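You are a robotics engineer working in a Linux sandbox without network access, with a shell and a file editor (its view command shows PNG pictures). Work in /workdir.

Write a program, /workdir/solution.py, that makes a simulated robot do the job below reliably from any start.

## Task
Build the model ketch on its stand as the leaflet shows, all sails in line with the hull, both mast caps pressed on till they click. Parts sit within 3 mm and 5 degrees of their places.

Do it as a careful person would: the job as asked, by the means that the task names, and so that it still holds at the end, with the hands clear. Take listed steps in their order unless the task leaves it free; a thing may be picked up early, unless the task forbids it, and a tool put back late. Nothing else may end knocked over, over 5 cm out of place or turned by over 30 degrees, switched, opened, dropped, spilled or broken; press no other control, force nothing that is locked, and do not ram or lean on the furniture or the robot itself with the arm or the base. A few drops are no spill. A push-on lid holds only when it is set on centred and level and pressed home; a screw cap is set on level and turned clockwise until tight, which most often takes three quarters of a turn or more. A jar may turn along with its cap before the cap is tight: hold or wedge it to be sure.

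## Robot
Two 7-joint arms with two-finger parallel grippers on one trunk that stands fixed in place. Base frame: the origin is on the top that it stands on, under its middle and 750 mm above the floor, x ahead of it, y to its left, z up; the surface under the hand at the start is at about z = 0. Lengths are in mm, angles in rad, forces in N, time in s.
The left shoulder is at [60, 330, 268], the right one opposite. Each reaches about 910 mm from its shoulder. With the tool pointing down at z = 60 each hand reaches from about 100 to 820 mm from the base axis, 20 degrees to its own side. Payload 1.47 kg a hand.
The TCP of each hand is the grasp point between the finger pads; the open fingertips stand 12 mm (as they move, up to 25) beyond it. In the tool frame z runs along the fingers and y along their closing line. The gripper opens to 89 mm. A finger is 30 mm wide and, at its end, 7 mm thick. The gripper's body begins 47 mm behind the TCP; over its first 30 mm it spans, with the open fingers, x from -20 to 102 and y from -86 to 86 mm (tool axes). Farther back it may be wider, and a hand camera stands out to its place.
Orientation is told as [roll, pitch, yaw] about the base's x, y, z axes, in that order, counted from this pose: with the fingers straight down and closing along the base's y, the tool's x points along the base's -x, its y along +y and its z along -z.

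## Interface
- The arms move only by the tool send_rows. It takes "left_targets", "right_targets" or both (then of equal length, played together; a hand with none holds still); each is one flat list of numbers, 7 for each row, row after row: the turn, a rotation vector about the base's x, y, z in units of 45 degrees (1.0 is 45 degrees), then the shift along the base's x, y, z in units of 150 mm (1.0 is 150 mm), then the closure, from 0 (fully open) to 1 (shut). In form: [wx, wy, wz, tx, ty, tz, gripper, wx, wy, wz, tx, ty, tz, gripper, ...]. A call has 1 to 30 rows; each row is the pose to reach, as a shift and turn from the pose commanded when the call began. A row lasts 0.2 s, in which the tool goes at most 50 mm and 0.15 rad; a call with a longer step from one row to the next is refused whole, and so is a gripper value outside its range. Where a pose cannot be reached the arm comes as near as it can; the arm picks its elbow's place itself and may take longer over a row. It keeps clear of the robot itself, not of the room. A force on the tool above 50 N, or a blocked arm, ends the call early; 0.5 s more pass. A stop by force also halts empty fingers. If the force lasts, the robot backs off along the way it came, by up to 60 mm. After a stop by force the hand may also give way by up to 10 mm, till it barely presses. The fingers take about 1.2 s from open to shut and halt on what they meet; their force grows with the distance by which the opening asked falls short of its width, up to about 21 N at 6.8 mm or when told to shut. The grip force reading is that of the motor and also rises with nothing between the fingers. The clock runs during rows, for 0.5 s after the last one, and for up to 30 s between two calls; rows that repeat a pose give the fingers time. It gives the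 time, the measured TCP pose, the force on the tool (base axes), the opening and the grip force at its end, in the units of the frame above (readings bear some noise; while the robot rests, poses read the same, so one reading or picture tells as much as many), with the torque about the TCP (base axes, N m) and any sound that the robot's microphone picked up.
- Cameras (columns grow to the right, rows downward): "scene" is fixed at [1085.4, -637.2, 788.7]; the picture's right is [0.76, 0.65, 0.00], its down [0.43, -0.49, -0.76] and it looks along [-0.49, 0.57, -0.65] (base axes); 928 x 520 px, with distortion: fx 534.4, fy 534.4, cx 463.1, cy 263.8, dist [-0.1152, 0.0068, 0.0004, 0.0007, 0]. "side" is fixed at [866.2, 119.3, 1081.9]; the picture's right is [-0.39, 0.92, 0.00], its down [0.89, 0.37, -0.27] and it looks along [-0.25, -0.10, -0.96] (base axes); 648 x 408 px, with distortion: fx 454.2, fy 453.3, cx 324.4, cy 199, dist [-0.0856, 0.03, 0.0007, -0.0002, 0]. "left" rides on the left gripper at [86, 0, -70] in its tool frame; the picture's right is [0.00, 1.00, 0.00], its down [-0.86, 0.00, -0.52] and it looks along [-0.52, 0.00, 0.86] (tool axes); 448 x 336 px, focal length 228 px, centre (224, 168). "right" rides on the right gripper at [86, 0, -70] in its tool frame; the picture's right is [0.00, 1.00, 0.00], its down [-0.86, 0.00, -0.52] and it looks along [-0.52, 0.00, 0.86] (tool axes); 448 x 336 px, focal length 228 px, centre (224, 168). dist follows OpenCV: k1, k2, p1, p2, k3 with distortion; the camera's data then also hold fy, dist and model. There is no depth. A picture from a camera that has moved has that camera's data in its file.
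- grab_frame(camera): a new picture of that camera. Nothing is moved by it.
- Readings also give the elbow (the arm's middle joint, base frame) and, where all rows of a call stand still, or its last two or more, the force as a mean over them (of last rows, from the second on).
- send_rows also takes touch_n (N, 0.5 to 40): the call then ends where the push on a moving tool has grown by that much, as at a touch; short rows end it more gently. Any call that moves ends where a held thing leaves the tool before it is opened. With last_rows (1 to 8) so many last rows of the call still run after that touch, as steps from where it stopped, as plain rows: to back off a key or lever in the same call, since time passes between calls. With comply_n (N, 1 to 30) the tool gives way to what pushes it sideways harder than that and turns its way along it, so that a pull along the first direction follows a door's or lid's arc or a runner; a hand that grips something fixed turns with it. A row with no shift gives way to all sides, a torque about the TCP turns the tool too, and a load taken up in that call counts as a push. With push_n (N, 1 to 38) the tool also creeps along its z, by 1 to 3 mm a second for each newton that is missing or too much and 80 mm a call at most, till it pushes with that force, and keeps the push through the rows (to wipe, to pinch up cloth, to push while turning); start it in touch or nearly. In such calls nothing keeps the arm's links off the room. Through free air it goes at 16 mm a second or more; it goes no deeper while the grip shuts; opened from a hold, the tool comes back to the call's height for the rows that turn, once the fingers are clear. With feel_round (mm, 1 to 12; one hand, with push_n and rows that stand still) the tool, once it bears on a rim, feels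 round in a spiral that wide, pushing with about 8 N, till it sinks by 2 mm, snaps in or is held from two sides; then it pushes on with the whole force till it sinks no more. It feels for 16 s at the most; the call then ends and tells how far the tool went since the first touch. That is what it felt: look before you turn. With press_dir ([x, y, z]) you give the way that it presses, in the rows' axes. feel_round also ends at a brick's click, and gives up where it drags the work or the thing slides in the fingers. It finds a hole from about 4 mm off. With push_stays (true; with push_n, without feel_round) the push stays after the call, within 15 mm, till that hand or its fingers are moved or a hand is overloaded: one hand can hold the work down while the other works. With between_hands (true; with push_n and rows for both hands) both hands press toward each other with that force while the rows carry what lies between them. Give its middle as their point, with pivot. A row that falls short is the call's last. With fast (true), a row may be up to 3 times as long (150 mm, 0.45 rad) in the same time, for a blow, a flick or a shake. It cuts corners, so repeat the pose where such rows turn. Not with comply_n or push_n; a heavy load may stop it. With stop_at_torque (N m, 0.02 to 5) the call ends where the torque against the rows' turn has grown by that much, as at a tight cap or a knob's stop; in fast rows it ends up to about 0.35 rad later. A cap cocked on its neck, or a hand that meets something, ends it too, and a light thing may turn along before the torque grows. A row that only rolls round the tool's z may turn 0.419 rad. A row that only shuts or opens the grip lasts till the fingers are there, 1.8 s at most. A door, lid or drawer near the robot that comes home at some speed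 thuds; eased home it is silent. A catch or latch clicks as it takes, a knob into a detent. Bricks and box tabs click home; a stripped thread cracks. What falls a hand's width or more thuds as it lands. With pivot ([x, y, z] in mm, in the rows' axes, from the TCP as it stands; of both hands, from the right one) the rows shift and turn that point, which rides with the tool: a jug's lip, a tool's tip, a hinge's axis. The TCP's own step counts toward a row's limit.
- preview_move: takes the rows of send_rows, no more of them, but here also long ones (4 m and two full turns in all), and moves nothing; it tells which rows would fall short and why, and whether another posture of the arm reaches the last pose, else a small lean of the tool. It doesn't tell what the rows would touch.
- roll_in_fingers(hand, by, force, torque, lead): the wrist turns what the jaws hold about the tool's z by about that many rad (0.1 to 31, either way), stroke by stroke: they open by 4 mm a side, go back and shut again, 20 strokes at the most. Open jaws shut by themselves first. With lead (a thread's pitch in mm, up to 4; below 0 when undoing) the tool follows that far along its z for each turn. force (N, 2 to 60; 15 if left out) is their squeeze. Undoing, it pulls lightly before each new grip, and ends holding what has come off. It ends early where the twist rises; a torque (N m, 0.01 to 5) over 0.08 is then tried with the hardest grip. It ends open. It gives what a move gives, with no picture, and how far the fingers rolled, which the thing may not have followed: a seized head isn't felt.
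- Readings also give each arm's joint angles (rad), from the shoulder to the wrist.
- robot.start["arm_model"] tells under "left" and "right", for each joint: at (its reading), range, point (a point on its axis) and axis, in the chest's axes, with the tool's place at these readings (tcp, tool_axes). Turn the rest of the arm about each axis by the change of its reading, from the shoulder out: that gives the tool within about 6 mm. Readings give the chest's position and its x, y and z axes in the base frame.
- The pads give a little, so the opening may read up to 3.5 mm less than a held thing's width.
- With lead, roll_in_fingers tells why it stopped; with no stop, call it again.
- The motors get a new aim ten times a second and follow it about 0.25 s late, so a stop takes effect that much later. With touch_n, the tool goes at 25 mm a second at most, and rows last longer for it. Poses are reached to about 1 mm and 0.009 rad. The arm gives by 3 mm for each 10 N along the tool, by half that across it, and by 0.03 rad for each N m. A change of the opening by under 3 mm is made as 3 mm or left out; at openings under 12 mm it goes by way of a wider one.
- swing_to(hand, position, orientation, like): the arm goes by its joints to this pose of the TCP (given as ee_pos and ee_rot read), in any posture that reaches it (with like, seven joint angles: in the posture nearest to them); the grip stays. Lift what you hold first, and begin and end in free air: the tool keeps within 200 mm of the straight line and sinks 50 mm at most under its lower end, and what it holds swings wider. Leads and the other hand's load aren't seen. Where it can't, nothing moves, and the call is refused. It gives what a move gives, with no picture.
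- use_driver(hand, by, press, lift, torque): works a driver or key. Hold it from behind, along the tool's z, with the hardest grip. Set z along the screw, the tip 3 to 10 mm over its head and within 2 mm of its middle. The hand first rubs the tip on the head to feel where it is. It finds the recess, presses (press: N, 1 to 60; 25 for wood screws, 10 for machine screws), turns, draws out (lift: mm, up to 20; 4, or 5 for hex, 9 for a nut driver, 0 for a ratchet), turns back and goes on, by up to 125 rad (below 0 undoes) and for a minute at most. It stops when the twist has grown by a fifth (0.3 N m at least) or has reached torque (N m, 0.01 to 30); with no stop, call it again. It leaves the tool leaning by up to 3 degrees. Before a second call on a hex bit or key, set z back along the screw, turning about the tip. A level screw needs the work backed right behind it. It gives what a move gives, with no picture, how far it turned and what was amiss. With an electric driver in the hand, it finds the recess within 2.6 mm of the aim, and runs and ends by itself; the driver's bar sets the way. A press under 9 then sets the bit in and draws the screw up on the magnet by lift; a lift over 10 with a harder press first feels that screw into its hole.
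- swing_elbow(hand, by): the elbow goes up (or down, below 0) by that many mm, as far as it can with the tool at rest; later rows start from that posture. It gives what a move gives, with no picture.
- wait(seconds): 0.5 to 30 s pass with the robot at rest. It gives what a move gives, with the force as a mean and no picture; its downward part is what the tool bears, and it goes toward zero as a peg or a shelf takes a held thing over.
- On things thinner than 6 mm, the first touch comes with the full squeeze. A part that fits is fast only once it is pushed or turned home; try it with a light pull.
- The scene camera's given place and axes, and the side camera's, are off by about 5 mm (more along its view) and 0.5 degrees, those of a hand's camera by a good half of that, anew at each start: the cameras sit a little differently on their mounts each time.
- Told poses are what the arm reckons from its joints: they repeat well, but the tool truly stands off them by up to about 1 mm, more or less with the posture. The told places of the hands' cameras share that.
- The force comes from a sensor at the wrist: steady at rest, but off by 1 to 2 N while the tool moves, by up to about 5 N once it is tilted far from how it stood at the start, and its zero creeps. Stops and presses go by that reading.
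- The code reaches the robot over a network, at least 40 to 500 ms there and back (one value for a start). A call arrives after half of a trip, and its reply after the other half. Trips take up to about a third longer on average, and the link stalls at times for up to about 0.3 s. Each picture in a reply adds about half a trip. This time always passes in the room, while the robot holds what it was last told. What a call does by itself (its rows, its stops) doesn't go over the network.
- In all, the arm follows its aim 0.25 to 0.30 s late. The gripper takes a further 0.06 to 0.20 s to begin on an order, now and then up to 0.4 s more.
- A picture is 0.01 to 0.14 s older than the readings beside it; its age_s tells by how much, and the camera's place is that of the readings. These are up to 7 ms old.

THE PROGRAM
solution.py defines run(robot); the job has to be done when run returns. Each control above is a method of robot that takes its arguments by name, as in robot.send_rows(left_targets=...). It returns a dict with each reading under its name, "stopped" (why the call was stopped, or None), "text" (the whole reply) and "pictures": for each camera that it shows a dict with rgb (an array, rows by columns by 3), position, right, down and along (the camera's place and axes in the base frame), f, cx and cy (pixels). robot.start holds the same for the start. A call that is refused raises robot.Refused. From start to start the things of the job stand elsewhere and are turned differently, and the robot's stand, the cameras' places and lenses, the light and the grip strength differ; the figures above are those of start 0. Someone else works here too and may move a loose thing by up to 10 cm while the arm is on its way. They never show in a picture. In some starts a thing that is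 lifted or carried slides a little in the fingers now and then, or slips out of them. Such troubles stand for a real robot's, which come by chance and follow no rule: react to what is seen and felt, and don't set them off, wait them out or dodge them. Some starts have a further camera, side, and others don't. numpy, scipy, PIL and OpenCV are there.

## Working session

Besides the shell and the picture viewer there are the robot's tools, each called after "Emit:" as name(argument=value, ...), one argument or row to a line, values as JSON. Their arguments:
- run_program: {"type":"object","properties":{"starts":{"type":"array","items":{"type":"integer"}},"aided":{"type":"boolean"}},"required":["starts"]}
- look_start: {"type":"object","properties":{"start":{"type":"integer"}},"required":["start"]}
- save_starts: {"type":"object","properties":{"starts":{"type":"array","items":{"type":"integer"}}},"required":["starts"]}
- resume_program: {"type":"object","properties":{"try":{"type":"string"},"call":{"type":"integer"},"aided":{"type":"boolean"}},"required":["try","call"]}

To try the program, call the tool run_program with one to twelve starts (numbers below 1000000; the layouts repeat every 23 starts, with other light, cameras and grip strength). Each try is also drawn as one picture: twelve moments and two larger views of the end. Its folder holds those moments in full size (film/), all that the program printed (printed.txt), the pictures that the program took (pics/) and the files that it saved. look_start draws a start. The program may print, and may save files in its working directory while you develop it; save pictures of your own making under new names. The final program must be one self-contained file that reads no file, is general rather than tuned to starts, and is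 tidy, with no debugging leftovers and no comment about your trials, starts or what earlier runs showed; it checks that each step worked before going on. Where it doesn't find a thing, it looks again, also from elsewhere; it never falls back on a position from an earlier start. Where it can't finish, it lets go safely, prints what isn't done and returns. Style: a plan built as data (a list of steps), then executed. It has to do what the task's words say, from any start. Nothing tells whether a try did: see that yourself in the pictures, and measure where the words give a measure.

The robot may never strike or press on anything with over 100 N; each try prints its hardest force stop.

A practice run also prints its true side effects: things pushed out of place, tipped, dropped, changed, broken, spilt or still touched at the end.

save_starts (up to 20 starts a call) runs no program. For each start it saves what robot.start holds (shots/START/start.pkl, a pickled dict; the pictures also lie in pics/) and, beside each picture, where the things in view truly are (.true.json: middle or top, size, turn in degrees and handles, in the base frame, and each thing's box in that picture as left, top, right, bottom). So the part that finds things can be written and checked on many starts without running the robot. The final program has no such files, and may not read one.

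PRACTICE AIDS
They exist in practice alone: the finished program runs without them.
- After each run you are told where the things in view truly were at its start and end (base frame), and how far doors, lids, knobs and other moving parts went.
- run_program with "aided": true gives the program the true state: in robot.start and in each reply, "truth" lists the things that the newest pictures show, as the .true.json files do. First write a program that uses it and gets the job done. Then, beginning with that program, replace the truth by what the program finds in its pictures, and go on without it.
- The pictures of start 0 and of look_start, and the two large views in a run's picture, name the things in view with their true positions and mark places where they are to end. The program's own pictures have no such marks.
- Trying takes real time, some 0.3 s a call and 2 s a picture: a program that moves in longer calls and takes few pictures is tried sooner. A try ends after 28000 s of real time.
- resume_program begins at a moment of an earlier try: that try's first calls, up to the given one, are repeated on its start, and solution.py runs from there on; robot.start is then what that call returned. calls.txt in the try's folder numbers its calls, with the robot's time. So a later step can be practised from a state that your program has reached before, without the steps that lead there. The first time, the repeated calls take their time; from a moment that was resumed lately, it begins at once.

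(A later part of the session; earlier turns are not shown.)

```bash
cd /workdir; wc -c dev/p*.py dev/d1.py; cat dev/p1_core.py
```

```text
  9950 dev/p1_core.py
 12273 dev/p2_parts.py
  8986 dev/p3_view.py
  5280 dev/p4_fit.py
  7026 dev/p5_arm.py
 18921 dev/p6_plan.py
 12931 dev/p7_find.py
 22302 dev/p8_job.py
 25612 dev/p9_do.py
  3418 dev/d1.py
126699 total
"""Builds the model ketch on its stand, step by step as the leaflet shows."""
import itertools
import operator
from contextlib import suppress
from dataclasses import dataclass, field, replace
from functools import cache, cached_property

import cv2
import numpy as np
from scipy.spatial import ConvexHull, cKDTree
from scipy.spatial.transform import Rotation

# ---------------------------------------------------------------- frames (mm, 4 x 4 poses)

EX, EY, EZ = np.eye(3)
TOOL_DOWN = np.diag([-1.0, 1.0, -1.0, 1.0])
FAR = 20.0  # clearances are not told apart beyond this


def unit(v):
    v = np.asarray(v, float)
    return v / np.maximum(np.linalg.norm(v, axis=-1, keepdims=True), 1e-12)


def shift(x=0.0, y=0.0, z=0.0):
    pose = np.eye(4)
    pose[:3, 3] = x, y, z
    return pose


def turn(axis, degrees=None):
    """A turn about an axis; without degrees, the axis is a rotation vector in rad."""
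    vector = np.asarray(axis, float) if degrees is None else unit(axis) * np.radians(degrees)
    pose = np.eye(4)
    pose[:3, :3] = cv2.Rodrigues(vector)[0]
    return pose


def twist(d):
    """The pose for a shift (mm) and a rotation vector (degrees)."""
    return shift(*d[:3]) @ turn(np.radians(d[3:6]))


def inv(pose):
    out = np.eye(4)
    out[:3, :3] = pose[:3, :3].T
    out[:3, 3] = -pose[:3, :3].T @ pose[:3, 3]
    return out


def apply(pose, points):
    return np.asarray(points, float) @ pose[:3, :3].T + pose[:3, 3]


def rotvec(pose):
    return Rotation.from_matrix(pose[:3, :3]).as_rotvec()


def gap(a, b):
    """How far two poses are apart: mm and degrees."""
    return np.linalg.norm(a[:3, 3] - b[:3, 3]), np.degrees(np.linalg.norm(rotvec(inv(a) @ b)))


def angle(u, v):
    return np.degrees(np.arccos(np.clip(unit(u) @ unit(v), -1, 1)))


def between(a, b, s):
    pose = turn(rotvec(b @ inv(a)) * s) @ a
    pose[:3, 3] = a[:3, 3] + (b[:3, 3] - a[:3, 3]) * s
    return pose


def align(u, v):
    """The least turn that takes direction u to direction v."""
    axis = np.cross(unit(u), unit(v))
    if np.linalg.norm(axis) < 1e-6:
        axis = np.cross(u, EX if abs(unit(u)[0]) < 0.9 else EY)
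    return turn(axis, angle(u, v))


def about(point, rotation):
    return shift(*point) @ rotation @ shift(*-np.asarray(point, float))


def heading(pose):
    return np.degrees(np.arctan2(pose[1, 0], pose[0, 0]))


def flat(pose, z):
    """A pose made level, at a height."""
    return shift(*pose[:2, 3], z) @ turn(EZ, heading(pose))


# ---------------------------------------------------------------- shapes

class Solid:
    """A convex body lofted through rings of corners. A flat one (one ring) is a mere outline."""

    def __init__(self, rings, colour=None, drawn=True, creased=True):
        rings = np.asarray(rings, float)
        self.colour, self.drawn = colour, drawn
        self.corners = rings.reshape(-1, 3)
        count, size = rings.shape[:2]
        ring, step = np.arange(size), (np.arange(size) + 1) % size
        ends = [unit(np.cross(r - r.mean(0), r[step] - r.mean(0)).sum(0)) for r in (rings[0], rings[-1])]
        if count == 1:
            self.planes = None
            self.edges = np.c_[ring, step]
            self.normals = np.tile(ends[0], (size, 2, 1))
            self.sharp = np.ones(size, bool)
            return
        hand = np.sign(ends[0] @ (rings[-1].mean(0) - rings[0].mean(0)))
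        sides = hand * unit(np.cross(rings[1:, step] - rings[:-1], rings[1:] - rings[:-1, step]))
        bands = np.concatenate([np.tile(-hand * ends[0], (1, size, 1)), sides, np.tile(hand * ends[1], (1, size, 1))])
        edges = [np.c_[ring, step] + k * size for k in range(count)]
        normals = [np.stack([bands[k], bands[k + 1]], 1) for k in range(count)]
        edges += [np.c_[ring, ring + size] + k * size for k in range(count - 1)]
        normals += [np.stack([sides[k], sides[k, ring - 1]], 1) for k in range(count - 1)]
        self.edges, self.normals = np.concatenate(edges), np.concatenate(normals)
        self.sharp = creased & ((self.normals[:, 0] * self.normals[:, 1]).sum(1) < 0.6)
        self.planes = np.unique(ConvexHull(self.corners).equations.round(4), axis=0)
        self.middle = (self.corners.min(0) + self.corners.max(0)) / 2
        self.radius = np.linalg.norm(self.corners - self.middle, axis=1).max()

    def depth(self, points):
        """How far points lie inside (below 0: at least so far outside)."""
        return -(points @ self.planes[:, :3].T + self.planes[:, 3]).max(1)

    def hides(self, eye, points, slack):
        """Which of the points this body hides from the eye."""
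        rays = points - eye
        along = np.clip(rays @ (self.middle - eye) / (rays * rays).sum(1), 0, 1)
        near = np.flatnonzero(np.linalg.norm(eye + rays * along[:, None] - self.middle, axis=1) < self.radius + 3)
        hidden = np.zeros(len(points), bool)
        if len(near):
            rate = rays[near] @ self.planes[:, :3].T
            rate[rate == 0] = 1e-9
            cut = -(self.planes[:, :3] @ eye + self.planes[:, 3] + slack) / rate
            enter = np.where(rate < 0, cut, 0).max(1)
            hidden[near] = enter < np.where(rate > 0, cut, 1).min(1).clip(max=1)
        return hidden


def rectangle(x0, x1, y0, y1, z):
    return [(x0, y0, z), (x1, y0, z), (x1, y1, z), (x0, y1, z)]


def circle(x, y, z, radius, corners=20):
    a = np.linspace(0, 2 * np.pi, corners, endpoint=False)
    radius = radius * 2 / (1 + np.cos(np.pi / corners))
    return np.c_[x + radius * np.cos(a), y + radius * np.sin(a), np.full(corners, z)]


def box(x0, x1, half, z0, z1, colour, y=0.0, **more):
    return Solid([rectangle(x0, x1, y - half, y + half, z) for z in (z0, z1)], colour, **more)


def lathe(x, profile, colour, y=0.0, pose=np.eye(4), **more):
    """A round body from pairs of height and radius."""
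    return Solid([apply(pose, circle(x, y, z, r)) for z, r in profile], colour, **more)


def plate(outline, half, colour, **more):
    """A plate in the plane y = 0 from pairs of x and z."""
    return Solid([[(x, y, z) for x, z in outline] for y in (-half, half)], colour, **more)


def mark(outline):
    return Solid([outline])


class Shape:
    """A rigid thing made of solids, with sample points on its edges and on its skin."""

    def __init__(self, *solids, spacing=2.0):
        self.solids, self.spacing = [s for s in solids if s.planes is not None], spacing
        self.planes = np.concatenate([s.planes for s in self.solids])
        self.first_planes = np.cumsum([0] + [len(s.planes) for s in self.solids[:-1]])
        self.corners = np.concatenate([s.corners for s in solids])
        low, high = self.corners.min(0), self.corners.max(0)
        self.middle, self.size = (low + high) / 2, high - low
        self.radius = np.linalg.norm(self.corners - self.middle, axis=1).max()
        starts = np.cumsum([0] + [len(s.corners) for s in solids])
        drawn = [(s, start) for s, start in zip(solids, starts) if s.drawn]
        edges = np.concatenate([s.edges + start for s, start in drawn])
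        spans = self.corners[edges[:, 1]] - self.corners[edges[:, 0]]
        lengths = np.linalg.norm(spans, axis=1)
        counts = np.where(lengths > 0.3, np.maximum(1, np.round(lengths / spacing)), 0).astype(int)
        owner = np.repeat(np.arange(len(edges)), counts)
        self.ends = edges[owner]
        self.share = np.concatenate([(np.arange(n) + 0.5) / max(n, 1) for n in counts])[:, None]
        self.points = self.corners[self.ends[:, 0]] + spans[owner] * self.share
        self.tangents = unit(spans)[owner]
        self.lengths = (lengths / np.maximum(counts, 1))[owner]
        self.normals = np.concatenate([s.normals for s, _ in drawn])[owner]
        self.sharp = np.concatenate([s.sharp for s, _ in drawn])[owner]

    @cached_property
    def centroid(self):
        cones = [(s.corners[ConvexHull(s.corners).simplices], s.middle) for s in self.solids]
        return np.average(np.concatenate([(bases.sum(1) + tip) / 4 for bases, tip in cones]), 0,
                          np.concatenate([np.abs(np.linalg.det(bases - tip)) for bases, tip in cones]))

    @cached_property
    def skin(self):
        """Points all over the surface, and the solid that each belongs to."""
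        pitch, points, owners = 1.5 * self.spacing, [], []
        for k, solid in enumerate(self.solids):
            found = [solid.corners]
            for triangle in solid.corners[ConvexHull(solid.corners).simplices]:
                n = int(np.ptp(triangle, axis=0).max() / pitch * 1.5) + 1
                i, j = np.triu_indices(n + 1)
                found.append(np.c_[i, j - i, n - j] @ triangle / n)
            found = np.concatenate(found)
            found = found[np.unique(np.floor(found / pitch), axis=0, return_index=True)[1]]
            points.append(found)
            owners.append(np.full(len(found), k))
        return np.concatenate(points), np.concatenate(owners)

    def distance(self, points):
        """How near the nearest of the points comes to the shape (below 0: inside)."""
        points = points[(np.abs(points - self.middle) < self.size / 2 + FAR).all(1)]
        if not len(points):
            return FAR
        heights = self.planes[:, :3] @ points.T + self.planes[:, 3:]
        return min(FAR, np.maximum.reduceat(heights, self.first_planes).min())

    def hides(self, eye, points, slack):
        hidden = np.zeros(len(points), bool)
        for solid in self.solids:
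            rest = np.flatnonzero(~hidden)
            hidden[rest] = solid.hides(eye, points[rest], slack)
        return hidden

    def outline(self, eye):
        """The edge samples that an eye at this place (in the shape's frame) sees."""
        facing = np.einsum("nij,nj->ni", self.normals, eye - self.points) > 0
        index = np.flatnonzero((facing[:, 0] != facing[:, 1]) | (self.sharp & facing[:, 0]))
        return index[~self.hides(eye, self.points[index], 0.12)]
```

```bash
cd /workdir; cat dev/p8_job.py
```

```text
# ---------------------------------------------------------------- the plan

@dataclass
class Step:
    """What is to be done with a part; for a fit, also what it goes onto and where on that."""
    action: str
    part: str
    parent: str = None
    seat: tuple = None


PLAN = [
    Step("fit", "red hull", "stand", (0, 0, 29.5)),
    Step("fit", "blue hull", "red hull", (0, 0, 46.8)),
    Step("fit", "rudder", "blue hull", (-143, 0, -2)),
    Step("fit", "bowsprit", "blue hull", (120, 0, 4.2)),
    Step("fit", "cask", "blue hull", (-29, 0, 0)),
    Step("fit", "hatch", "blue hull", (76, 0, 0)),
    Step("fit", "dinghy", "blue hull", (13, 0, 0)),
    Step("fit", "cabin", "blue hull", (-62, 0, 0)),
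    Step("fit", "lifebuoy", "cabin", (0, 0, 19.4)),
    Step("fit", "short mast", "blue hull", (-95, 0, 0)),
    Step("fit", "long mast", "blue hull", (50, 0, 0)),
    Step("fit", "small sail", "short mast", (0, 0, 24)),
    Step("fit", "large sail", "long mast", (0, 0, 24)),
    Step("fit", "topsail", "long mast", (0, 0, 118)),
    Step("fit", "foresail", "blue hull", (103, 0, 0)),
    Step("fit", "mizzen cap", "short mast", (0, 0, 108)),
    Step("press", "mizzen cap"),
    Step("fit", "main cap", "long mast", (0, 0, 184)),
    Step("press", "main cap"),
    *[Step("check", name) for name in ("rudder", "bowsprit", "cask", "hatch", "dinghy", "cabin", "lifebuoy", "foresail")],
    Step("trim", "small sail"),
    Step("trim", "topsail"),
    Step("trim", "large sail"),
]
TRIES = 7


# ---------------------------------------------------------------- the workplace: what is where, moving and looking

HOME_HEIGHT = 340.0
SURVEY = ((-330, 40), (-350, -150), (-120, -170), (-100, 20), (130, 20), (130, -170), (370, -150), (350, 40))
SEEN = 0.25  # the likeness from which a part counts as seen


@dataclass(eq=False)
class Part(Body):
    kind: Kind = None
    parent: Body = None
    seat: np.ndarray = None
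    support: str = "ground"  # or "holder" or "seat"; None while it is held, or it is not known where it fell
    perch: float = 0.0  # how far above the board the top is that it lies on, if that is the stand's or a hull's
    tumbled: bool = False  # whether it may lie any way up
    handy: bool = False  # whether it lies so that one move will take it to its seat
    built: bool = False
    clicks: int = 0  # how many had been heard when it was last taken
    misses: list = field(default_factory=list)  # tool poses with which it could not be taken


def swivelled(pose, degrees):
    return [pose @ turn(EZ, a) for a in degrees]


def middle_of(body):
    return apply(body.pose, body.shape.middle)


class Workplace:
    def __init__(self, robot):
        self.robot = robot
        self.arms = [Arm(robot, side) for side in ("left", "right")]
        self.greys = {arm.side: np.array([4.8, 0.05, 0.12]) for arm in self.arms}
        self.stand, self.board, self.holders, self.leaflet = (
            Body(None, shape, name) for shape, name in
            ((STAND, "stand"), (BOARD, "board"), (HOLDERS, "holders"), (LEAFLET, "leaflet")))
        self.parts = {}
        for step in PLAN:
            if step.action == "fit":
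                kind = KINDS[step.part]
                self.parts[step.part] = Part(None, kind.shape, step.part, kind=kind, seat=shift(*step.seat),
                                             parent=self.parts.get(step.parent, self.stand))

    def other(self, arm):
        return self.arms[arm is self.arms[0]]

    def clicks(self):
        return sum(arm.clicks for arm in self.arms)

    def bodies(self, *but):
        """All that stands in a known place."""
        known = [self.stand, self.holders, self.leaflet, *[part for part in self.parts.values() if part.support]]
        return [body for body in known if body.pose is not None and body not in but]

    def room(self, arm, bodies=None):
        """What an arm has to keep clear of, once the other one is at home."""
        return Room(self.board.pose, [*(self.bodies() if bodies is None else bodies), Body(self.home(self.other(arm)), PALM)])

    def goal(self, part):
        """Where a part belongs. On a mast it follows the mast's lean, but stays in line with the hull."""
        parent = part.parent
        if parent is not self.stand and not parent.built:
            return self.goal(parent) @ part.seat
        pose = parent.pose
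        if parent is not self.stand and parent.kind.symmetry == ROUND:
            keel = parent.parent.pose
            pose = shift(*pose[:3, 3] - keel[:3, 3]) @ about(keel[:3, 3], align(keel[:3, 2], pose[:3, 2])) @ keel
        return pose @ part.seat

    def level(self, body):
        """The height at which the stand, or a part on it, belongs."""
        return BOARD_HEIGHT if body is self.stand else self.level(body.parent) + body.seat[2, 3]

    def riders(self, body):
        built = [part for part in self.parts.values() if part.built and part.parent is body]
        return built + [rider for part in built for rider in self.riders(part)]

    def hulls(self, *but):
        """The hulls that are on the stand, the lower one first."""
        return [part for part in self.parts.values() if part.shape in (RED_HULL, BLUE_HULL) and part.support == "seat" and part not in but]

    @staticmethod
    def home(arm):
        side = np.sign(arm.shoulder[1])
        return shift(390, 420 * side, HOME_HEIGHT) @ turn(EZ, 90 * side) @ TOOL_DOWN

    def away(self, arm):
        return gap(arm.pose, self.home(arm))[0] > 20

    def move(self, arm, goal, opening=None):
        """Brings a hand to a pose, once the other one is at home."""
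        other = self.other(arm)
        if self.away(other):
            self.travel(other, self.home(other))
        self.travel(arm, goal, opening)

    def travel(self, arm, goal, opening=None):
        """Brings a hand to a pose by a free way. The fingers take their new opening where nothing is between or beside them."""
        other = self.other(arm)
        load = [Body(other.pose @ other.held.pose, other.held.shape)] if other.held else []
        room = Room(self.board.pose, self.bodies() + hand_bodies(other.pose, other.opening) + load)
        if opening is not None and abs(opening - arm.opening) > 2:
            widths = np.linspace(arm.opening, opening, 8)
            roomy = (pose for pose in (arm.pose, goal) if min(room.hand_clearance(pose, width) for width in widths) > 3)
            self.travel(arm, next(roomy, self.home(arm)))
            arm.grip(opening)
        if max(gap(arm.pose, goal)) < 0.5:
            return
        for poses in route(arm, goal, room):
            stopped = arm.travel(poses[1:-1:2] + poses[-1:])
            if stopped:
                raise Setback(f"stopped on the way: {stopped}")
        if gap(arm.pose, goal)[0] > 3 and (arm.follow([goal]) or gap(arm.pose, goal)[0] > 3):
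            raise NoWay("the arm falls short")

    def look(self, arm):
        view = arm.look()
        view.balance(self.board.pose, self.bodies(), self.greys[arm.side])
        self.greys[arm.side] = view.grey
        return view

    def look_at(self, body, distance, earlier=(), arms=None, opening=80):
        """Takes a picture of a body from a free place with a clear view, away from the earlier views."""
        target, blockers, found = middle_of(body), self.bodies(body), []
        sample = apply(body.pose, body.shape.skin[0][::max(1, len(body.shape.skin[0]) // 40)])
        for arm in arms or self.arms:
            poses, costs = viewpoints(arm, target, distance, [view.pose[:3, 3] for view in earlier])
            costs += self.away(self.other(arm)) + np.linalg.norm(target - arm.shoulder) / 100
            room, best = self.room(arm), np.inf
            for k in np.argsort(costs):
                if costs[k] >= best:
                    break
                if (all(room.hand_clearance(poses[k], width) >= 12 for width in (FULL_OPENING, 20))
                        and room.arm_clearance(arm.shoulder, poses[k:k + 1]) > 10):
                    cost = costs[k] + 8 * obscured((poses[k] @ arm.mount.pose)[:3, 3], sample, blockers).mean()
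                    found.append((cost, arm, poses[k]))
                    best = min(best, cost + 1)
        for _, arm, pose in sorted(found, key=first)[:6]:
            with suppress(NoWay):
                self.move(arm, pose, opening)
                return self.look(arm)
        raise Setback(f"no view of the {body.name}")

    def inspect(self, body, count=2, views=(), arms=None):
        """Close views of a body: the given ones and new ones, up to a count."""
        views = list(views)
        while len(views) < count:
            views.append(self.look_at(body, 135 + 0.8 * body.shape.radius, views, arms))
        return views

    def survey(self, centre, reach, distance, views=()):
        """Views that together show the table round a centre: the given ones, and new ones for what they lack."""
        views, spots = list(views), apply(centre, grid((*reach, 0), 30))
        spots = spots[~obscured(centre[:3, 3] + 5000 * EZ, spots, self.bodies())]
        for k in itertools.count():
            if not len(spots):
                return views
            if k == len(views):
                crowd = (np.linalg.norm(spots[:, None] - spots, axis=2) < 0.45 * distance).sum(1)
                spot = spots[crowd.argmax()]
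                spots = spots[np.linalg.norm(spots - spot, axis=1) > 50]
                views.append(self.look_at(Body(shift(*spot), CAP, "table"), distance))
            spots = spots[~views[k].shows(spots, 1.6 * distance, self.bodies())]

    # ---- getting ready

    def get_ready(self):
        """Finds the tray and the leaflet, calibrates the hands' cameras and finds the loose parts."""
        for arm in self.arms:
            arm.follow([shift(z=max(0, HOME_HEIGHT - arm.pose[2, 3])) @ arm.pose])
            arm.travel(leg(arm.shoulder, arm.pose, self.home(arm), arm.wind)[0][::-2][::-1])
        picture = self.robot.grab_frame(camera="scene")["pictures"]["scene"]
        overview = View(picture, Body(camera_pose(picture)))
        self.set_board(find_tray(overview))
        self.stand.pose = self.board.pose
        self.leaflet.pose = find_leaflet([overview], self.board.pose)
        views = [self.look_at(Body(self.board.pose @ shift(*spot), CAP, "tray"), 330, opening=opening)
                 for spot, opening in zip(SURVEY, itertools.cycle((30, 55, FULL_OPENING, 70)))]
        for arm in self.arms:
            self.fit_fingers(arm, [arm.first_view, *views])
        tray = Body(self.board.pose, TRAY)
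        track(tray, views, (), (5, 5, 1, 0.1, 0.1, 1), (25, 25, 0), [(0, 0, a) for a in (-1, 0, 1)])
        self.set_board(tray.pose)
        self.stand.pose = self.board.pose
        self.find_stand(views)
        views += self.calibrate(views)
        fit([(view, self.board) for view in views], {self.board: (2, 2, 0.3, 0, 0, 0.3)}, self.bodies(), (3, 2, 2))
        self.set_board(self.board.pose)
        note(f"board from stand {(inv(self.stand.pose) @ self.board.pose)[:2, 3].round(1)} {heading(inv(self.stand.pose) @ self.board.pose):.2f}")
        fit([(overview, self.board), (overview, self.stand)], {overview.mount: (8, 8, 8, 0.7, 0.7, 0.7)}, (), (10, 8, 6, 4, 3, 2))
        self.leaflet.pose = find_leaflet([overview], self.board.pose)
        self.find_parts(views)

    def set_board(self, pose):
        """Takes the board to lie flat on the table at a pose, with the parts that come in holders in them."""
        self.board.pose = self.holders.pose = flat(pose, BOARD_HEIGHT)
        for part in self.parts.values():
            if part.kind.holder is not None:
                part.pose, part.support = self.board.pose @ part.kind.holder, "holder"

    @staticmethod
    def fit_fingers(arm, views):
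        """Corrects the camera's place on the hand by where it sees the fingers."""
        terms = [(view, finger) for view in views if view.side == arm.side for finger in fingers_of(view)]
        for reach, step, blur in ((8, 1.0, 1.5), (1.6, 0.4, 0)):
            shifts = grid([reach] * 3, step)
            arm.mount.pose = shift(*-shifts[agreement(terms, (), shifts, blur).argmax()]) @ arm.mount.pose
        fit(terms, {arm.mount: (2, 2, 2, 0.3, 0.3, 0.3)}, reaches=(3, 2, 2))

    def calibrate(self, earlier):
        """Fits each camera's mount from views all round the stand, and brings both arms to agree on where that is."""
        stands, taken = [], []
        for arm in self.arms:
            taken += self.inspect(self.stand, 4, arms=[arm])
            views = [view for view in [arm.first_view, *earlier, *taken] if view.side == arm.side]
            stand = Body(self.stand.pose, STAND)
            terms = [(view, body) for view in views for body in [stand, *fingers_of(view)]]
            fit(terms, {stand: (2, 2, 1, 0.1, 0.1, 0.5), arm.mount: (1, 1, 1, 0.35, 0.35, 0.35)}, self.bodies(self.stand), (5, 4, 3, 2, 2))
            stands.append(stand.pose)
        self.stand.pose = flat(between(*stands, 0.5), BOARD_HEIGHT)
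        for arm, stand in zip(self.arms, stands):
            arm.offset = (self.stand.pose - stand)[:3, 3]
            arm.pose = arm.aim = shift(*arm.offset) @ arm.pose
            note(f"offset {arm.offset.round(1)}")
        return taken

    # ---- finding parts

    def find_parts(self, views):
        """Finds the loose parts: the hulls first, then the small ones, each where it is likeliest."""
        centre, reach = self.board.pose @ shift(0, -80), (480, 170)
        views = self.survey(centre, reach, 330, views)
        for large in (True, False):
            missing = [part for part in self.parts.values() if part.pose is None and part.kind.large == large]
            offers = [(score, kind, pose) for kind in dict.fromkeys(part.kind for part in missing)
                      for score, pose in candidates(kind, False, views, self.bodies(), self.board.pose, centre, np.add(reach, 50))]
            for score, kind, pose in sorted(offers, key=first, reverse=True):
                part = next((part for part in missing if part.kind is kind and part.pose is None), None)
                clear = all(other.shape.distance(apply(inv(other.pose) @ pose, kind.shape.skin[0])) > -3 for other in self.bodies())
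                if part and clear and score > SEEN:
                    part.pose = pose
                    note(f"found {part.name} {score:.2f}", part)
        for part in self.parts.values():
            if part.pose is None:
                self.search(part)

    def locate(self, part):
        """Looks closely at a part and fits it; searches for it if it is not plainly where it was."""
        score = -np.inf if part.pose is None or part.support is None else self.examine(part)
        if score < (part.kind.sure if part.support == "ground" else SEEN):
            self.search(part, score)

    def search(self, part, score=-np.inf):
        """Looks for a part: in its holder or its seat if it was last near these, round that place, and then everywhere.

        score: its likeness where it is believed to be. The longer the search, the less of a likeness will do.
        """
        tray, kind = self.board.pose, part.kind
        found = [(score if part.support == "ground" else -np.inf, replace(part))]
        rounds = [(tray @ shift(0, -40), (540, 210), distance, [], share) for distance, share in ((330, 0.7), (220, 0.6))]
        part.tumbled, part.support, part.handy = part.tumbled or part.support != "ground", None, False
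        if part.pose is not None:
            last = middle_of(part)
            for support, pose in (("seat", self.goal(part)), ("holder", None if kind.holder is None else tray @ kind.holder)):
                guess = replace(part, pose=pose, support=support)
                if pose is not None and np.linalg.norm((middle_of(guess) - last)[:2]) < 40 and self.examine(guess) > 0.83 * kind.sure:
                    part.pose, part.support = guess.pose, support
                    return
            pile = [self.stand, *self.hulls()]
            tops = [(under[-1].pose @ shift(z=under[-1].shape.solids[0].corners[:, 2].max() + 1), (140, 30), 200, under, 0.9)
                    for under in (pile, pile[:1])[:len(pile)]]
            by_stand = np.abs(apply(inv(self.stand.pose), last)[:2] / (220, 100)).max() < 1
            wider = [*tops, rounds[0]] if by_stand else [rounds[0], *tops]
            rounds = [(shift(*last[:2], BOARD_HEIGHT), (150, 150), 300, [], 0.8), *wider, rounds[1]]
        for centre, reach, distance, under, share in rounds:
            views, perch = self.survey(centre, reach, distance), centre[2, 3] - 1 - BOARD_HEIGHT if under else 0.0
            offers = candidates(kind, part.tumbled, views, self.bodies(*under), shift(z=perch) @ tray, centre, np.add(reach, 30))
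            note(f"  search {part.name} {len(views)} views perch {perch:.0f} {[round(float(score), 2) for score, _ in offers]}")
            for score, pose in offers[:3]:
                if score > (0.2 if under else 0.1) and max(found, key=first)[0] < kind.sure:
                    guess = replace(part, pose=pose, support="ground", perch=perch)
                    found.append((self.examine(guess), guess))
            score, guess = max(found, key=first)
            if score > share * kind.sure:
                part.pose, part.support, part.perch = guess.pose, "ground", guess.perch
                return
            part.tumbled = True
        raise Setback(f"the {part.name} is nowhere to be seen")

    def examine(self, part, views=()):
        """Fits a part in close views, near where it is believed to be. Gives its likeness."""
        views = self.inspect(part, 2, views)
        if part.support == "holder":
            track(part, views, self.bodies(part), RESTING, (6, 6, 0), [(0, 0, a) for a in range(-32, 33, 4)])
        elif part.support == "seat":
            self.fit_seat(part, views)
            self.fit_seated(part, views)
        else:
            believed, floor = part.pose, shift(z=part.perch) @ self.board.pose
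            while lead_of_best(part, believed, views, self.bodies(part), floor) < 0.05 and len(views) < 5:
                views = self.inspect(part, len(views) + 1, views)
        score = likeness(part, views, self.bodies(part))
        note(f"  examined {part.name} {part.support} {len(views)} views {score:.2f} ({agreement([(v, part) for v in views], self.bodies(part))[0]:.2f})", part)
        return score

    def displace(self, body, pose):
        """Gives a body a new pose; all that is built on it goes along."""
        for rider in self.riders(body):
            rider.pose = pose @ inv(body.pose) @ rider.pose
        body.pose = pose

    def fit_seat(self, part, views):
        """Fits what a part goes onto, a mast with the sleeves on it. Tells whether the newest view shows that it has moved."""
        parent, before = part.parent, part.parent.pose
        sails = [sail for sail in {*self.parts.values(), part} if sail.parent is parent and sail.support == "seat" and sail.kind.swivels]
        sleeves = [Solid((sail.shape.solids[0].corners + sail.seat[:3, 3]).reshape(2, -1, 3)) for sail in sails]
        sheets = [Body(sail.pose, Shape(*sail.shape.solids[1:])) for sail in sails]
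        twin = Body(before, Shape(*parent.shape.solids, *sleeves) if sails else parent.shape, pivot=parent.pivot)
        blockers = self.bodies(parent, *sails) + sheets + [arm.held for arm in self.arms if arm.held]
        if sum(view.support(twin, STILL, blockers, 0)[1] for view in views) < 60:
            return False
        if parent.pivot:
            spread, reach = (0.7, 0.7, 0.7, 1, 1, 0), (0, 0, 0)
            turns = [(a, b, 0) for a in range(-2, 3) for b in range(-2, 3)]
        else:
            spread, reach, turns = (1, 1, 0.3, 0.4, 0.1, 0.3), (8, 8, 0), [(0, 0, a) for a in range(-3, 4)]
            twin.pose = flat(before, self.level(parent))
        score, pose = track(twin, views, blockers, spread, reach, turns), twin.pose
        newest = agreement([(views[-1], twin)], blockers)[0]
        alone = track(twin, views[-1:], blockers, spread, reach, turns) if len(views) > 1 else 0
        moved = alone > max(0.35, newest + 0.15) and np.linalg.norm(apply(twin.pose, part.seat[:3, 3]) - apply(pose, part.seat[:3, 3])) > 2
        if moved or score > (0.2 if parent.pivot else 0.3):
            self.displace(parent, twin.pose if moved else pose)
        elif not parent.pivot:
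            raise Setback(f"the {parent.name} is not where it was")
        note(f"    seat {score:.2f} {newest:.2f} {alone:.2f} {'MOVED' * int(moved)} moved {(apply(parent.pose, part.seat[:3, 3]) - apply(before, part.seat[:3, 3])).round(1)} {np.degrees(rotvec(parent.pose @ inv(before))).round(1)}")
        return moved

    def find_stand(self, views=()):
        """Looks whether the stand has been pushed, by the uppermost hull on it. All that is built has then gone along."""
        top = [self.stand, *self.hulls()][-1]
        views = self.inspect(top, 2, views, [arm for arm in self.arms if not arm.held])
        twin = Body(flat(top.pose, self.level(top)), top.shape)
        turns = [(0, 0, a) for a in np.arange(-30, 31, 1.5)]
        score = track(twin, views, self.bodies(top), (2, 2, 0.3, 0, 0, 0.5), (110, 110, 0), turns)
        note(f"  review {top.name} {score:.2f} {np.round(gap(twin.pose, top.pose), 1)}")
        if score > 0.3:
            self.displace(self.stand, flat(twin.pose, BOARD_HEIGHT))
            self.displace(top, twin.pose)
        elif top is not self.stand and not top.built:
            top.support = None
            self.find_stand()

    def fit_seated(self, part, views):
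        """Fits a part that was let go in its seat, from where it belongs and from where it was let go."""
        goal = self.goal(part)
        like = min(goal @ likes_of(part.kind), key=lambda pose: gap(pose, part.pose)[1])
        turns = [(0, 0, a) for a in range(-30, 31, 2)] if part.kind.swivels else [(0, 0, 0), *np.r_[np.eye(3), -np.eye(3)] * 3]
        found = []
        for part.pose, doubt in ((like, 0), (part.pose, 0.02)):
            found.append((track(part, views, self.bodies(part), (1, 1, 1, 1.5, 1.5, 2), (4, 4, 4), turns) - doubt, part.pose))
        part.pose = max(found, key=first)[1]
```

```bash
cd /workdir; head -c 29000 dev/p9_do.py
```

```text
# ---------------------------------------------------------------- the job

PROBES = np.array([(r * np.cos(a), r * np.sin(a)) for r, n in ((1.5, 4), (2.8, 8)) for a in np.arange(n) * 2 * np.pi / n])


class Job(Workplace):

    # ---- choosing how to move a part

    def foreseen(self, part):
        """What will stand round a part when its turn has come."""
        earlier = [p for p in itertools.takewhile(lambda p: p is not part, self.parts.values()) if not p.built]
        return self.bodies(part, *earlier) + [Body(self.goal(p), p.shape) for p in earlier]

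    def stations(self, part, bodies, pose, travel, spares):
        return [Station(arm, self.room(arm, bodies), part, pose, travel, spares) for arm in self.arms]

    @staticmethod
    def way_out(part):
        """The shift that takes a part clear of its support."""
        if part.support == "seat":
            return drawing(part.kind, part.pose, part.kind.entry + 3)
        return EZ * (20 + part.kind.draw * (part.support == "holder"))

    def arrivals(self, part):
        goal = self.goal(part)
        stations = self.stations(part, self.foreseen(part), goal, drawing(part.kind, goal, part.kind.entry + 3), LEAVING)
        for station in stations:
            station.costs[(skews_of(part.kind) > 0) | makeshifts_of(part.kind)] = np.inf
        return stations

    def ends(self, part):
        return self.stations(part, self.foreseen(part), part.pose, self.way_out(part), TAKING), self.arrivals(part)

    def direct(self, part):
        return plan_transfer(*self.ends(part), HARD)

    def relay(self, part):
        return plan_relay(*self.ends(part), DESPERATE)

    def stopover(self, part, limit):
        """A free place on the board from which a part is easier to fit: the whole cost, the transfer to it and its pose."""
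        now, later = self.bodies(part), self.foreseen(part)
        takes, arrivals = self.stations(part, now, part.pose, self.way_out(part), TAKING), self.arrivals(part)
        bounds = [plan_transfer(ends, ends, limit) for ends in (takes, arrivals)]
        if None in bounds:
            return None
        found, enough = [], sum(bound.cost for bound in bounds) + 10
        for rest in sorted(rests_of(part.kind, part.tumbled), key=lambda rest: rest[2]):
            for pose in free_places(part, rest, self.board.pose, now + later, [arm.shoulder for arm in self.arms]):
                for release in [pose, toppling(part, pose)] if part.tumbled and not part.kind.large else [pose]:
                    there = plan_transfer(takes, self.stations(part, now, release, 20 * EZ, LEAVING), limit)
                    if there:
                        onward = plan_transfer(self.stations(part, later, pose, 20 * EZ, TAKING), arrivals, limit)
                        if onward or limit == HARD:
                            found.append((there.cost + (onward.cost if onward else 2 * HARD), there, release))
                            enough += 0.5 if onward else 10
                        break
                if found and min(found, key=first)[0] < enough:
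                    break
            if found:
                note(f"  stopovers {[round(float(f[0])) for f in found]} enough {enough:.0f}")
                return min(found, key=first)
        return None

    def make_handy(self, part):
        """Moves a part to a better place if it would be hard to take to its seat from where it lies."""
        for _ in range(3):
            direct = part.support and not part.tumbled and self.direct(part)
            if not direct or direct.cost > EASY:
                self.locate(part)
                direct = self.direct(part)
            note(f"  handy? {part.name} {direct and round(float(direct.cost))}")
            stopover = None if direct and direct.cost <= EASY else self.stopover(part, direct.cost - 4 if direct else HARD)
            if not stopover or stopover[0] > 2 * HARD:
                part.handy = bool(direct or self.relay(part))
                if part.handy or not stopover:
                    return
            _, transfer, pose = stopover
            self.take(part, transfer)
            self.lay(transfer.arm, pose @ transfer.last, 20 * EZ, "ground")

    # ---- handling

    def grasp(self, part, transfer, blockers):
        """Lines a hand that hovers before a part up by eye, and shuts it on the part. Gives the part's pose in the hand."""
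        arm, pinch, believed = transfer.arm, transfer.pinch, part.pose
        spread = (1, 1, 0.2, 0.4, 0.4, 0.7) if part.support else (1.5, 1.5, 1.5, 1, 1, 1)
        hover, reach = self.look(arm), 25 if part.kind.large and part.support == "ground" else 3
        track(part, [hover], blockers, spread, (reach, reach, 0))
        score = likeness(part, [hover], blockers)
        note(f"    hover {score:.2f}", part)
        if score < part.kind.sure * (0.6 if part.kind.large else 0.35) or gap(believed, part.pose)[0] > 6:
            raise Setback(f"the {part.name} is not where it was")
        tool = part.pose @ transfer.grasp
        arm.follow([tool @ shift(z=-finger_tip(pinch.width) - 20)])
        if arm.follow([tool], touch_n=5) and gap(arm.pose, tool)[0] > 2:
            raise Setback(f"the fingers met something beside the {part.name}")
        if self.room(arm).bounds(apply(tool, hand_corners(pinch.width))) < 1.5:
            arm.follow([shift(z=-3) @ tool], step=0.7, touch_n=1.5)
        fit([(hover, part), (self.look(arm), part)], {part: spread}, blockers, (3, 2, 2))
        arm.grip(0)
        note(f"    gripped {arm.opening} force {arm.force}")
        if abs(arm.opening - pinch.width) > 2.5 + 0.05 * pinch.width or arm.opening < 1:
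            arm.grip(transfer.opening)
            raise Setback(f"the grip missed the {part.name}")
        held = inv(arm.pose) @ part.pose
        point, across = apply(held, pinch.point), held[:3, :3] @ pinch.across
        return shift(y=-point[1]) @ about(point, align(across, EY * np.sign(across[1]))) @ held

    def hold(self, arm, part, pose, source):
        """Notes that a hand holds a part at a pose, and how that looks."""
        part.pose, part.carrier, part.support, part.handy, part.built = pose, arm.side, None, False, False
        arm.held, arm.source, part.misses, part.clicks = part, source, [], self.clicks()
        arm.hold = pose, self.look(arm)

    def take(self, part, transfer):
        arm, part.pose = transfer.arm, part.pose @ transfer.first
        tool = part.pose @ transfer.grasp
        note(f"  take {part.name} {arm.side} cost {transfer.cost:.1f} tilt {angle(tool[:3, 2], -EZ):.0f} grasp {transfer.grasp[:3, 3].round(1)} z {transfer.grasp[:3, 2].round(2)} x {transfer.grasp[:3, 0].round(2)} open {transfer.opening}")
        part.misses.append(tool)
        self.move(arm, tool @ shift(z=-BACK_OFF), transfer.opening)
        held, way_out = self.grasp(part, transfer, self.bodies(part)), self.way_out(part)
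        self.hold(arm, part, held, (part.pose, way_out, part.support))
        arm.follow([shift(*way_out) @ arm.aim], step=12)
        self.check_hold(arm)

    def hand_over(self, transfer, meeting):
        """Holds a part out at a pose, and takes it over with the other hand."""
        taker, giver = transfer.arm, self.other(transfer.arm)
        part, holder = giver.held, giver.held.kind.holder
        note(f"  hand over {part.name} to {taker.side} at {meeting[:3, 3].round()} cost {transfer.cost:.1f} grasp {transfer.grasp[:3, 3].round(1)} z {transfer.grasp[:3, 2].round(2)}")
        self.move(giver, meeting @ inv(part.pose))
        self.check_hold(giver)
        offered = replace(part, pose=giver.pose @ part.pose, carrier=None)
        self.travel(taker, offered.pose @ transfer.grasp @ shift(z=-BACK_OFF), transfer.opening)
        held = self.grasp(offered, transfer, self.bodies() + hand_bodies(giver.pose, giver.opening))
        giver.held = None
        self.hold(taker, part, held, holder is not None and (self.board.pose @ holder, EZ * (20 + part.kind.draw), "holder"))
        giver.grip(max(14, giver.opening + 9))
        giver.back_off()
        self.check_hold(taker)

    def check_hold(self, arm, insist=True):
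        """Looks whether the part has slid in the fingers, and fits it there. insist: a large one has to be made out."""
        view, blockers, part = self.look(arm), self.bodies(), arm.held
        part.pose, earlier = arm.hold
        before = anchor = part.pose

        def scores():
            return np.array([agreement([(v, part)], blockers)[0] for v in (view, earlier)])

        if part.kind.swivels:
            seek(part, [view], blockers, swivelled(before, range(-8, 9)), (0, 0, 0), HELD, 2)
        else:
            fit([(view, part)], {part: HELD}, blockers, (3, 2, 2))
        near, unmoved = part.pose, scores()
        sideways = part.kind.large  # of a small part, one view does not tell how far off it is
        poses = [about(14 * EZ if sideways else middle_of(part), turn(EY, a)) @ near for a in (-16, -8, -4, 0, 4, 8, 16)]
        seek(part, [view], blockers, poses, (8 * sideways, 0, 8), (0.3 + 2 * sideways, 0.3, 2, 0.8, 3, 0.8), 2)
        gain = scores() - unmoved
        slid = gain[0] > 0.1 and gain[0] - gain[1] > 0.22 and unmoved[0] + gain[0] > 0.3
        if slid:
            arm.hold = part.pose, view
        else:
            part.pose = near
        score, near = scores()[0], part.pose
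        if part.kind.large and score < 0.7 * part.kind.sure:
            poses = [turn(EX, a) @ turn(EY, b) @ before for a in range(-24, 25, 4) for b in range(-32, 33, 4)]
            wide = seek(part, [view], blockers, poses, (10, 5, 12), (3, 2, 3, 4, 4, 3), 8, 2)
            note(f"    wide {score:.2f} {wide:.2f}")
            arm.hold = (part.pose, view) if wide > max(score + 0.1, 0.3) else (near, earlier)
            part.pose = arm.hold[0]
            if insist and wide < 0.9 * part.kind.sure:
                raise Setback(f"the {part.name} cannot be made out in the hand")
        d = part.pose @ inv(anchor)
        note(f"    held {unmoved.round(2)} gain {gain.round(2)} {'SLID' * int(slid)} opening {arm.opening} moved {(middle_of(part) - apply(anchor, part.shape.middle)).round(1)} {np.degrees(rotvec(d)).round(1)} force {arm.force}")
        return view

    def beside(self, arm, pose):
        """A free pose to one side of a given one, or else above it, from which the camera sees past what the hand holds."""
        room = self.room(arm)
        wide = 20 + arm.held.shape.size[1] * 0.7
        for rise, aside in itertools.product((10, 30, 60), (wide, -wide)):
            other = shift(z=rise) @ pose @ shift(y=aside)
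            if (min(room.hand_clearance(other, arm.opening), room.clearance(other @ arm.held.pose, arm.held.shape)) > 8
                    and Posture(arm.shoulder, other).possible() and room.arm_clearance(arm.shoulder, other[None]) > 5):
                return other
        return shift(z=30) @ pose

    @staticmethod
    def feed(arm, tool, way, entry):
        """Feeds what the hand holds to a pose along a way. It gives way to the sides, and feels round where it is stopped.

        entry: how far before that pose the part meets its seat. Tells whether it went in.
        """
        arm.settle()
        free, aside, left = arm.force, np.zeros(3), (tool - arm.aim)[:3, 3] @ way
        probes, stops = iter(PROBES @ align(EZ, way)[:3, :2].T), []
        against = touched = 0
        for _ in range(80):
            step = 2.0 if left > entry - 5 or left < 5 or touched or against > 0.8 else min(16, left - 3)
            touched = arm.follow([shift(*aside - way * (left - step)) @ tool], **({"touch_n": 3} if step > 3 else {}))
            against = (free - arm.force) @ way
            across = arm.force - free + against * way
            sideways = np.linalg.norm(across)
            left = (tool - arm.pose)[:3, 3] @ way
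            if sideways > 0.5 or against > 0.5 or left < 0:
                note(f"      left {left:.1f} against {against:.1f} across {across.round(1)} aside {aside.round(1)} {arm.reply['stopped'] and 'stop'}")
            if left < -2.5:
                return True
            if against <= arm.held.kind.firm:
                aside += unit(across) * np.clip(0.5 * sideways - 0.15, 0, 0.7)
                continue
            stops.append(left)
            inside = left < max(entry, *stops) - 2.5
            if left < 1.5 or not entry or inside and (sideways < 0.8 or len(stops) > 5):
                return True
            if len(stops) > 12 or np.linalg.norm(aside) > 5:
                return inside
            steered = sideways > 0.3 + 0.12 * against
            aside = aside + (0.4 if inside else 0.9) * unit(across) if steered else next(probes)
            left += 1 if steered else 2 + 0.3 * against
            lifted = shift(*-way * (left - (tool - arm.aim)[:3, 3] @ way)) @ arm.aim
            arm.follow([lifted, lifted, shift(*aside - way * left) @ tool])
        return False

    @staticmethod
    def release(arm, way, support):
        arm.follow([shift(*-way * 0.3) @ arm.aim])
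        arm.let_loose().support = support
        arm.grip(max(14, arm.opening + 9))
        arm.back_off()

    def lay(self, arm, pose, travel, support):
        """Sets the held part down at a pose, from which the given shift would take it out again."""
        way, entry, part = -unit(travel), round(max(0, np.linalg.norm(travel) - 20)), arm.held
        above = shift(*travel + 25 * EZ * (part.kind.large and not entry))
        self.move(arm, above @ pose @ inv(part.pose))
        self.check_hold(arm, insist=False)
        tool = pose @ inv(part.pose)
        arm.follow([above @ tool])
        arm.follow([shift(*-way * (entry + 12)) @ tool], touch_n=3)
        if not self.feed(arm, tool, way, entry):
            arm.follow([above @ tool], step=8)
            raise Setback(f"the {part.name} cannot be put back")
        part.perch = 0.0 if apply(pose, part.shape.corners)[:, 2].min() < BOARD_HEIGHT + 5 else part.perch
        self.release(arm, way, support)

    def put_back(self, arm):
        """Sets the held part down where it came from or, if that has failed, on a free place just as it hangs."""
        part, room, places = arm.held, self.room(arm), [arm.source] if arm.source else []
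        arm.source, downward = None, part.pose[2, :3]
        free = free_places(part, downward, self.board.pose, self.bodies(), [arm.shoulder])
        for pose, travel, support in itertools.chain(places, ((pose, 20 * EZ, None) for pose in free)):
            tools = stack(lambda s: shift(*travel * s) @ pose @ inv(part.pose), (0, 0.5, 1))
            if np.isfinite(Posture(arm.shoulder, tools).strain).all() and min(room.hand_clearance(tool, arm.opening) for tool in tools) > -5:
                return self.lay(arm, pose, travel, support)
        raise Setback(f"there is no place for the {part.name}")

    def put(self, arm, like, views):
        """Brings the held part to its seat, lines it up by eye and feeds it in. views: earlier ones of the seat."""
        part, kind = arm.held, arm.held.kind

        def tool(back, berth=(0, 0, 0)):
            return self.goal(part) @ shift(*np.subtract(berth, np.multiply(kind.way, back))) @ like @ inv(part.pose)

        def hover(rise):
            return shift(z=rise) @ tool(kind.entry + 3, kind.berth)

        def look():
            views.append(self.check_hold(arm))
            if self.fit_seat(part, views):
                del views[:-1]

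        def shortfall():
            return (tool(kind.snap) - arm.pose)[:3, 3] @ way

        for _ in range(2):
            self.move(arm, self.beside(arm, hover(10)))
            look()
            free = arm.force
            self.move(arm, hover(10))
            look()
            arm.follow([hover(10), hover(1)])
            look()
            if np.linalg.norm(arm.force - free) > 3:
                arm.follow([hover(25)], step=8)
                raise Setback(f"the {part.name} meets something on the way")
            if self.room(arm).hand_clearance(tool(kind.snap), arm.opening + 6) < -1.5:
                raise Setback(f"the {part.name} has slid too far in the fingers")
            way = -drawing(kind, self.goal(part), 1)
            arm.follow([hover(0)])
            fed, caught = self.feed(arm, tool(kind.snap), way, kind.entry - kind.snap), max(2.5, kind.entry - kind.snap - (16 if kind.large else 5))
            if shortfall() > caught:
                look()
            note(f"    fed {fed} short {shortfall():.1f} rel {(inv(self.goal(part)) @ arm.pose @ part.pose)[:3, 3].round(1)}")
            if shortfall() <= caught:
                return self.release(arm, way, "seat")
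            arm.follow([shift(*way * (shortfall() + kind.snap - kind.entry - 3)) @ arm.aim], step=8)
            views.clear()
        raise Setback(f"the {part.name} does not go in")

    def seated(self, part, proud=0.0):
        """Whether a part is in its place, or short of it by no more than `proud`. A sail's trim is left out."""
        kind, goal = part.kind, self.goal(part)
        off = apply(inv(goal), part.pose[:3, 3])
        off += np.multiply(kind.way, np.clip(-off @ kind.way, 0, proud))
        if part.parent.pivot:
            off[:2] /= 1 + part.seat[2, 3] / 80  # a mast has some play, and shows too little to tell how it leans
        degrees = angle(part.pose[:3, 2], goal[:3, 2]) if kind.swivels else mismatch(kind, part.pose, goal)
        note(f"    error {part.name} {off.round(1)} {degrees:.1f} {np.degrees(rotvec(inv(goal) @ part.pose)).round(1)}")
        return np.linalg.norm(off) < 2.4 and degrees < kind.play

    def clear(self):
        """Gets the hands clear after a setback. What they hold goes back to where it came from."""
        for arm in self.arms:
            if self.away(arm) and not arm.held:
                arm.back_off()
        if self.stand.pose is not None:
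            self.find_stand()
        for arm in self.arms:
            if arm.held:
                self.put_back(arm)

    # ---- the plan's actions

    def fit(self, part):
        """Takes a part from where it is to its seat, and makes sure that it sits there."""
        for other in self.parts.values():
            if not other.built and not other.handy and other.pose is not None and other.support != "seat":
                self.make_handy(other)
        views = []
        if part.kind.snap:
            views = self.inspect(Body(self.goal(part), part.shape, "masthead"))
            self.fit_seat(part, views)
        self.locate(part)
        if part.support != "seat" or not self.seated(part, part.kind.snap):
            transfer = self.direct(part)
            transfers, meetings = ([transfer], []) if transfer else self.relay(part) or ([], [])
            if not transfers:
                part.handy = False
                raise Setback(f"no grasp serves for the {part.name}")
            self.take(part, transfers[0])
            for transfer, meeting in zip(transfers[1:], meetings):
                self.hand_over(transfer, meeting)
            self.put(transfer.arm, transfer.last, views)
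            if self.examine(part, [self.look(transfer.arm)]) < SEEN - 0.1 or not self.seated(part, part.kind.snap):
                raise Setback(f"the {part.name} does not sit right")
        part.built, part.pivot = True, part.kind.pivot

    def check(self, part):
        """Makes sure that a part still sits in its place, and fits it again if not."""
        if not part.built or self.examine(part) < SEEN - 0.1 or not self.seated(part):
            part.built = False
            self.fit(part)

    def reach_in(self, poses, costs, opening, bodies):
        """Brings a hand to hover before the cheapest of the poses that it can come to along its fingers."""
        found = []
        for arm in self.arms:
            room = self.room(arm, bodies)
            totals = costs + np.maximum(*(Posture(arm.shoulder, poses @ shift(z=-back)).strain for back in (0, 30)))
            for k in np.argsort(totals)[:np.isfinite(totals).sum()]:
                path = stack(lambda back: poses[k] @ shift(z=-back), (-3, 10, 30))
                if min(room.hand_clearance(pose, opening) for pose in path) > 3 and room.arm_clearance(arm.shoulder, path) > 5:
                    found.append((totals[k] + self.away(self.other(arm)), arm, poses[k]))
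                    break
        if not found:
            raise Setback("no room for the hand")
        _, arm, pose = min(found, key=first)
        note(f"    reach in {arm.side} {_:.1f} tilt {angle(pose[:3, 2], -EZ):.0f}")
        self.move(arm, pose @ shift(z=-30), opening)
        return arm, pose

    def press(self, cap):
        """Presses a cap home with the shut fingertips. The push is aimed between the stand's posts, so that the boat does not tip."""
        if not cap.built:
            self.fit(cap)
        if self.clicks() > cap.clicks:
            return
        dome = apply(cap.pose, DOME)
        foot = apply(self.stand.pose, (np.clip(apply(inv(self.stand.pose), dome)[0], -48, 48), 0, 30))
        way = unit(foot - dome)
        turns = np.array([turn(EZ, yaw) @ turn(EY, pitch) @ TOOL_DOWN for yaw in range(0, 360, 15) for pitch in range(-30, 31, 5)])
        poses = shift(*dome) @ turns @ shift(z=-DOME_RADIUS - finger_tip(0))
        arm, pose = self.reach_in(poses, (np.degrees(np.arccos((turns[:, :3, 2] @ way).clip(-1, 1))) / 10) ** 2, 0,
                                  self.bodies(cap, cap.parent))
        arm.follow([pose @ shift(z=-5)])
        arm.settle()
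        free = arm.force
        arm.follow([pose @ shift(z=3)], step=1, touch_n=1.5)
        for _ in range(40):
            push = free - arm.force
            note(f"      press {(arm.pose - pose)[:3, 3].round(1)} push {push.round(1)} {arm.reply.get('heard')}")
            if self.clicks() > cap.clicks or push @ way > 30 or gap(arm.pose, pose)[0] > 14:
                break
            arm.follow([shift(*way - np.clip(0.1 * (push - way * (push @ way)), -0.7, 0.7)) @ arm.aim])
        for _ in range(8):
            if np.linalg.norm(arm.force - free) > 1:
                arm.follow([shift(*-way * 2 + (pose - arm.pose)[:3, 3] * 0.25) @ arm.aim])
                note(f"      ease {(arm.pose - pose)[:3, 3].round(1)} push {(free - arm.force).round(1)}")
        arm.back_off()
        if self.clicks() == cap.clicks:
            cap.built = self.examine(cap) > SEEN - 0.1 and self.seated(cap, cap.kind.snap)
            raise Setback(f"the {cap.name} did not click home")

    def trim(self, sail):
        """Turns a sail into line with the hull, by shutting the fingers loosely round it from above."""
        others, beyond = [part for part in self.parts.values() if part.kind.swivels and part.parent is sail.parent], 0
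        for trims in range(5):
            self.examine(sail)
            self.seated(sail)
            error = heading(inv(self.goal(sail)) @ sail.pose)
            if abs(np.radians(error)) * sail.shape.size[0] < 2.6 + 0.5 * trims:
                return
            beyond = np.clip(beyond - error * (trims > 0), -3, 3)  # the sail stops short of the fingers' middle
            line = self.goal(sail) @ turn(EZ, beyond)
            swing = max(abs(np.sin(np.radians(heading(inv(line) @ other.pose)))) for other in others)
            opening = min(FULL_OPENING, 18 + 2 * swing * (20 - sail.kind.sheet[0]))
            leans = list(itertools.product((0, 180), range(-45, 46, 15)))
            poses = np.array([line @ shift(*sail.kind.sheet) @ turn(EZ, flip) @ turn(EY, lean) @ TOOL_DOWN @ shift(z=10 - finger_tip(6))
                              for flip, lean in leans])
            arm, pose = self.reach_in(poses, (np.array(leans)[:, 1] / 20) ** 2, opening, self.bodies())
            if not arm.follow([pose], touch_n=3):
                arm.grip(6)
                note(f"    trimmed {arm.opening} {arm.force}")
                for other in others:
                    other.pose = self.goal(other)
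                arm.grip(20)
            arm.back_off()
        raise Setback(f"the {sail.name} does not stay in line")

    def carry_out(self, action, *parts):
        """Does one step, with more tries after setbacks. Gives the last setback if it could not be done."""
        trouble = None
        for _ in range(TRIES):
            try:
                if trouble:
                    self.clear()
                return getattr(self, action)(*parts)
            except (Setback, ValueError, self.robot.Refused) as setback:
                trouble = setback
                note(f"SETBACK {setback}" + ("" if isinstance(setback, Setback) else traceback.format_exc()))
        return trouble

    def withdraw(self):
        """Sets down what is still held and takes the hands away."""
        with suppress(Setback):
            self.clear()
        for arm in self.arms:
            with suppress(Setback):
                if arm.held:
                    arm.follow([shift(z=-arm.pose[2, 3]) @ arm.aim], step=5, touch_n=3)
                    self.release(arm, -EZ, None)
                self.travel(arm, self.home(arm))


def run(robot):
    job = Job(robot)
    left, trouble = list(PLAN), job.carry_out("get_ready")
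    while left and not trouble:
        note(f"== {left[0].action} {left[0].part}")
        trouble = job.carry_out(left[0].action, job.parts[left[0].part])
        if not trouble:
            left.pop(0)
    job.withdraw()
    if trouble:
        print(f"Stopped: {trouble}. Not done: " + ", ".join(f"{step.action} {step.part}" for step in left))
    else:
        print("The ketch is built.")
```

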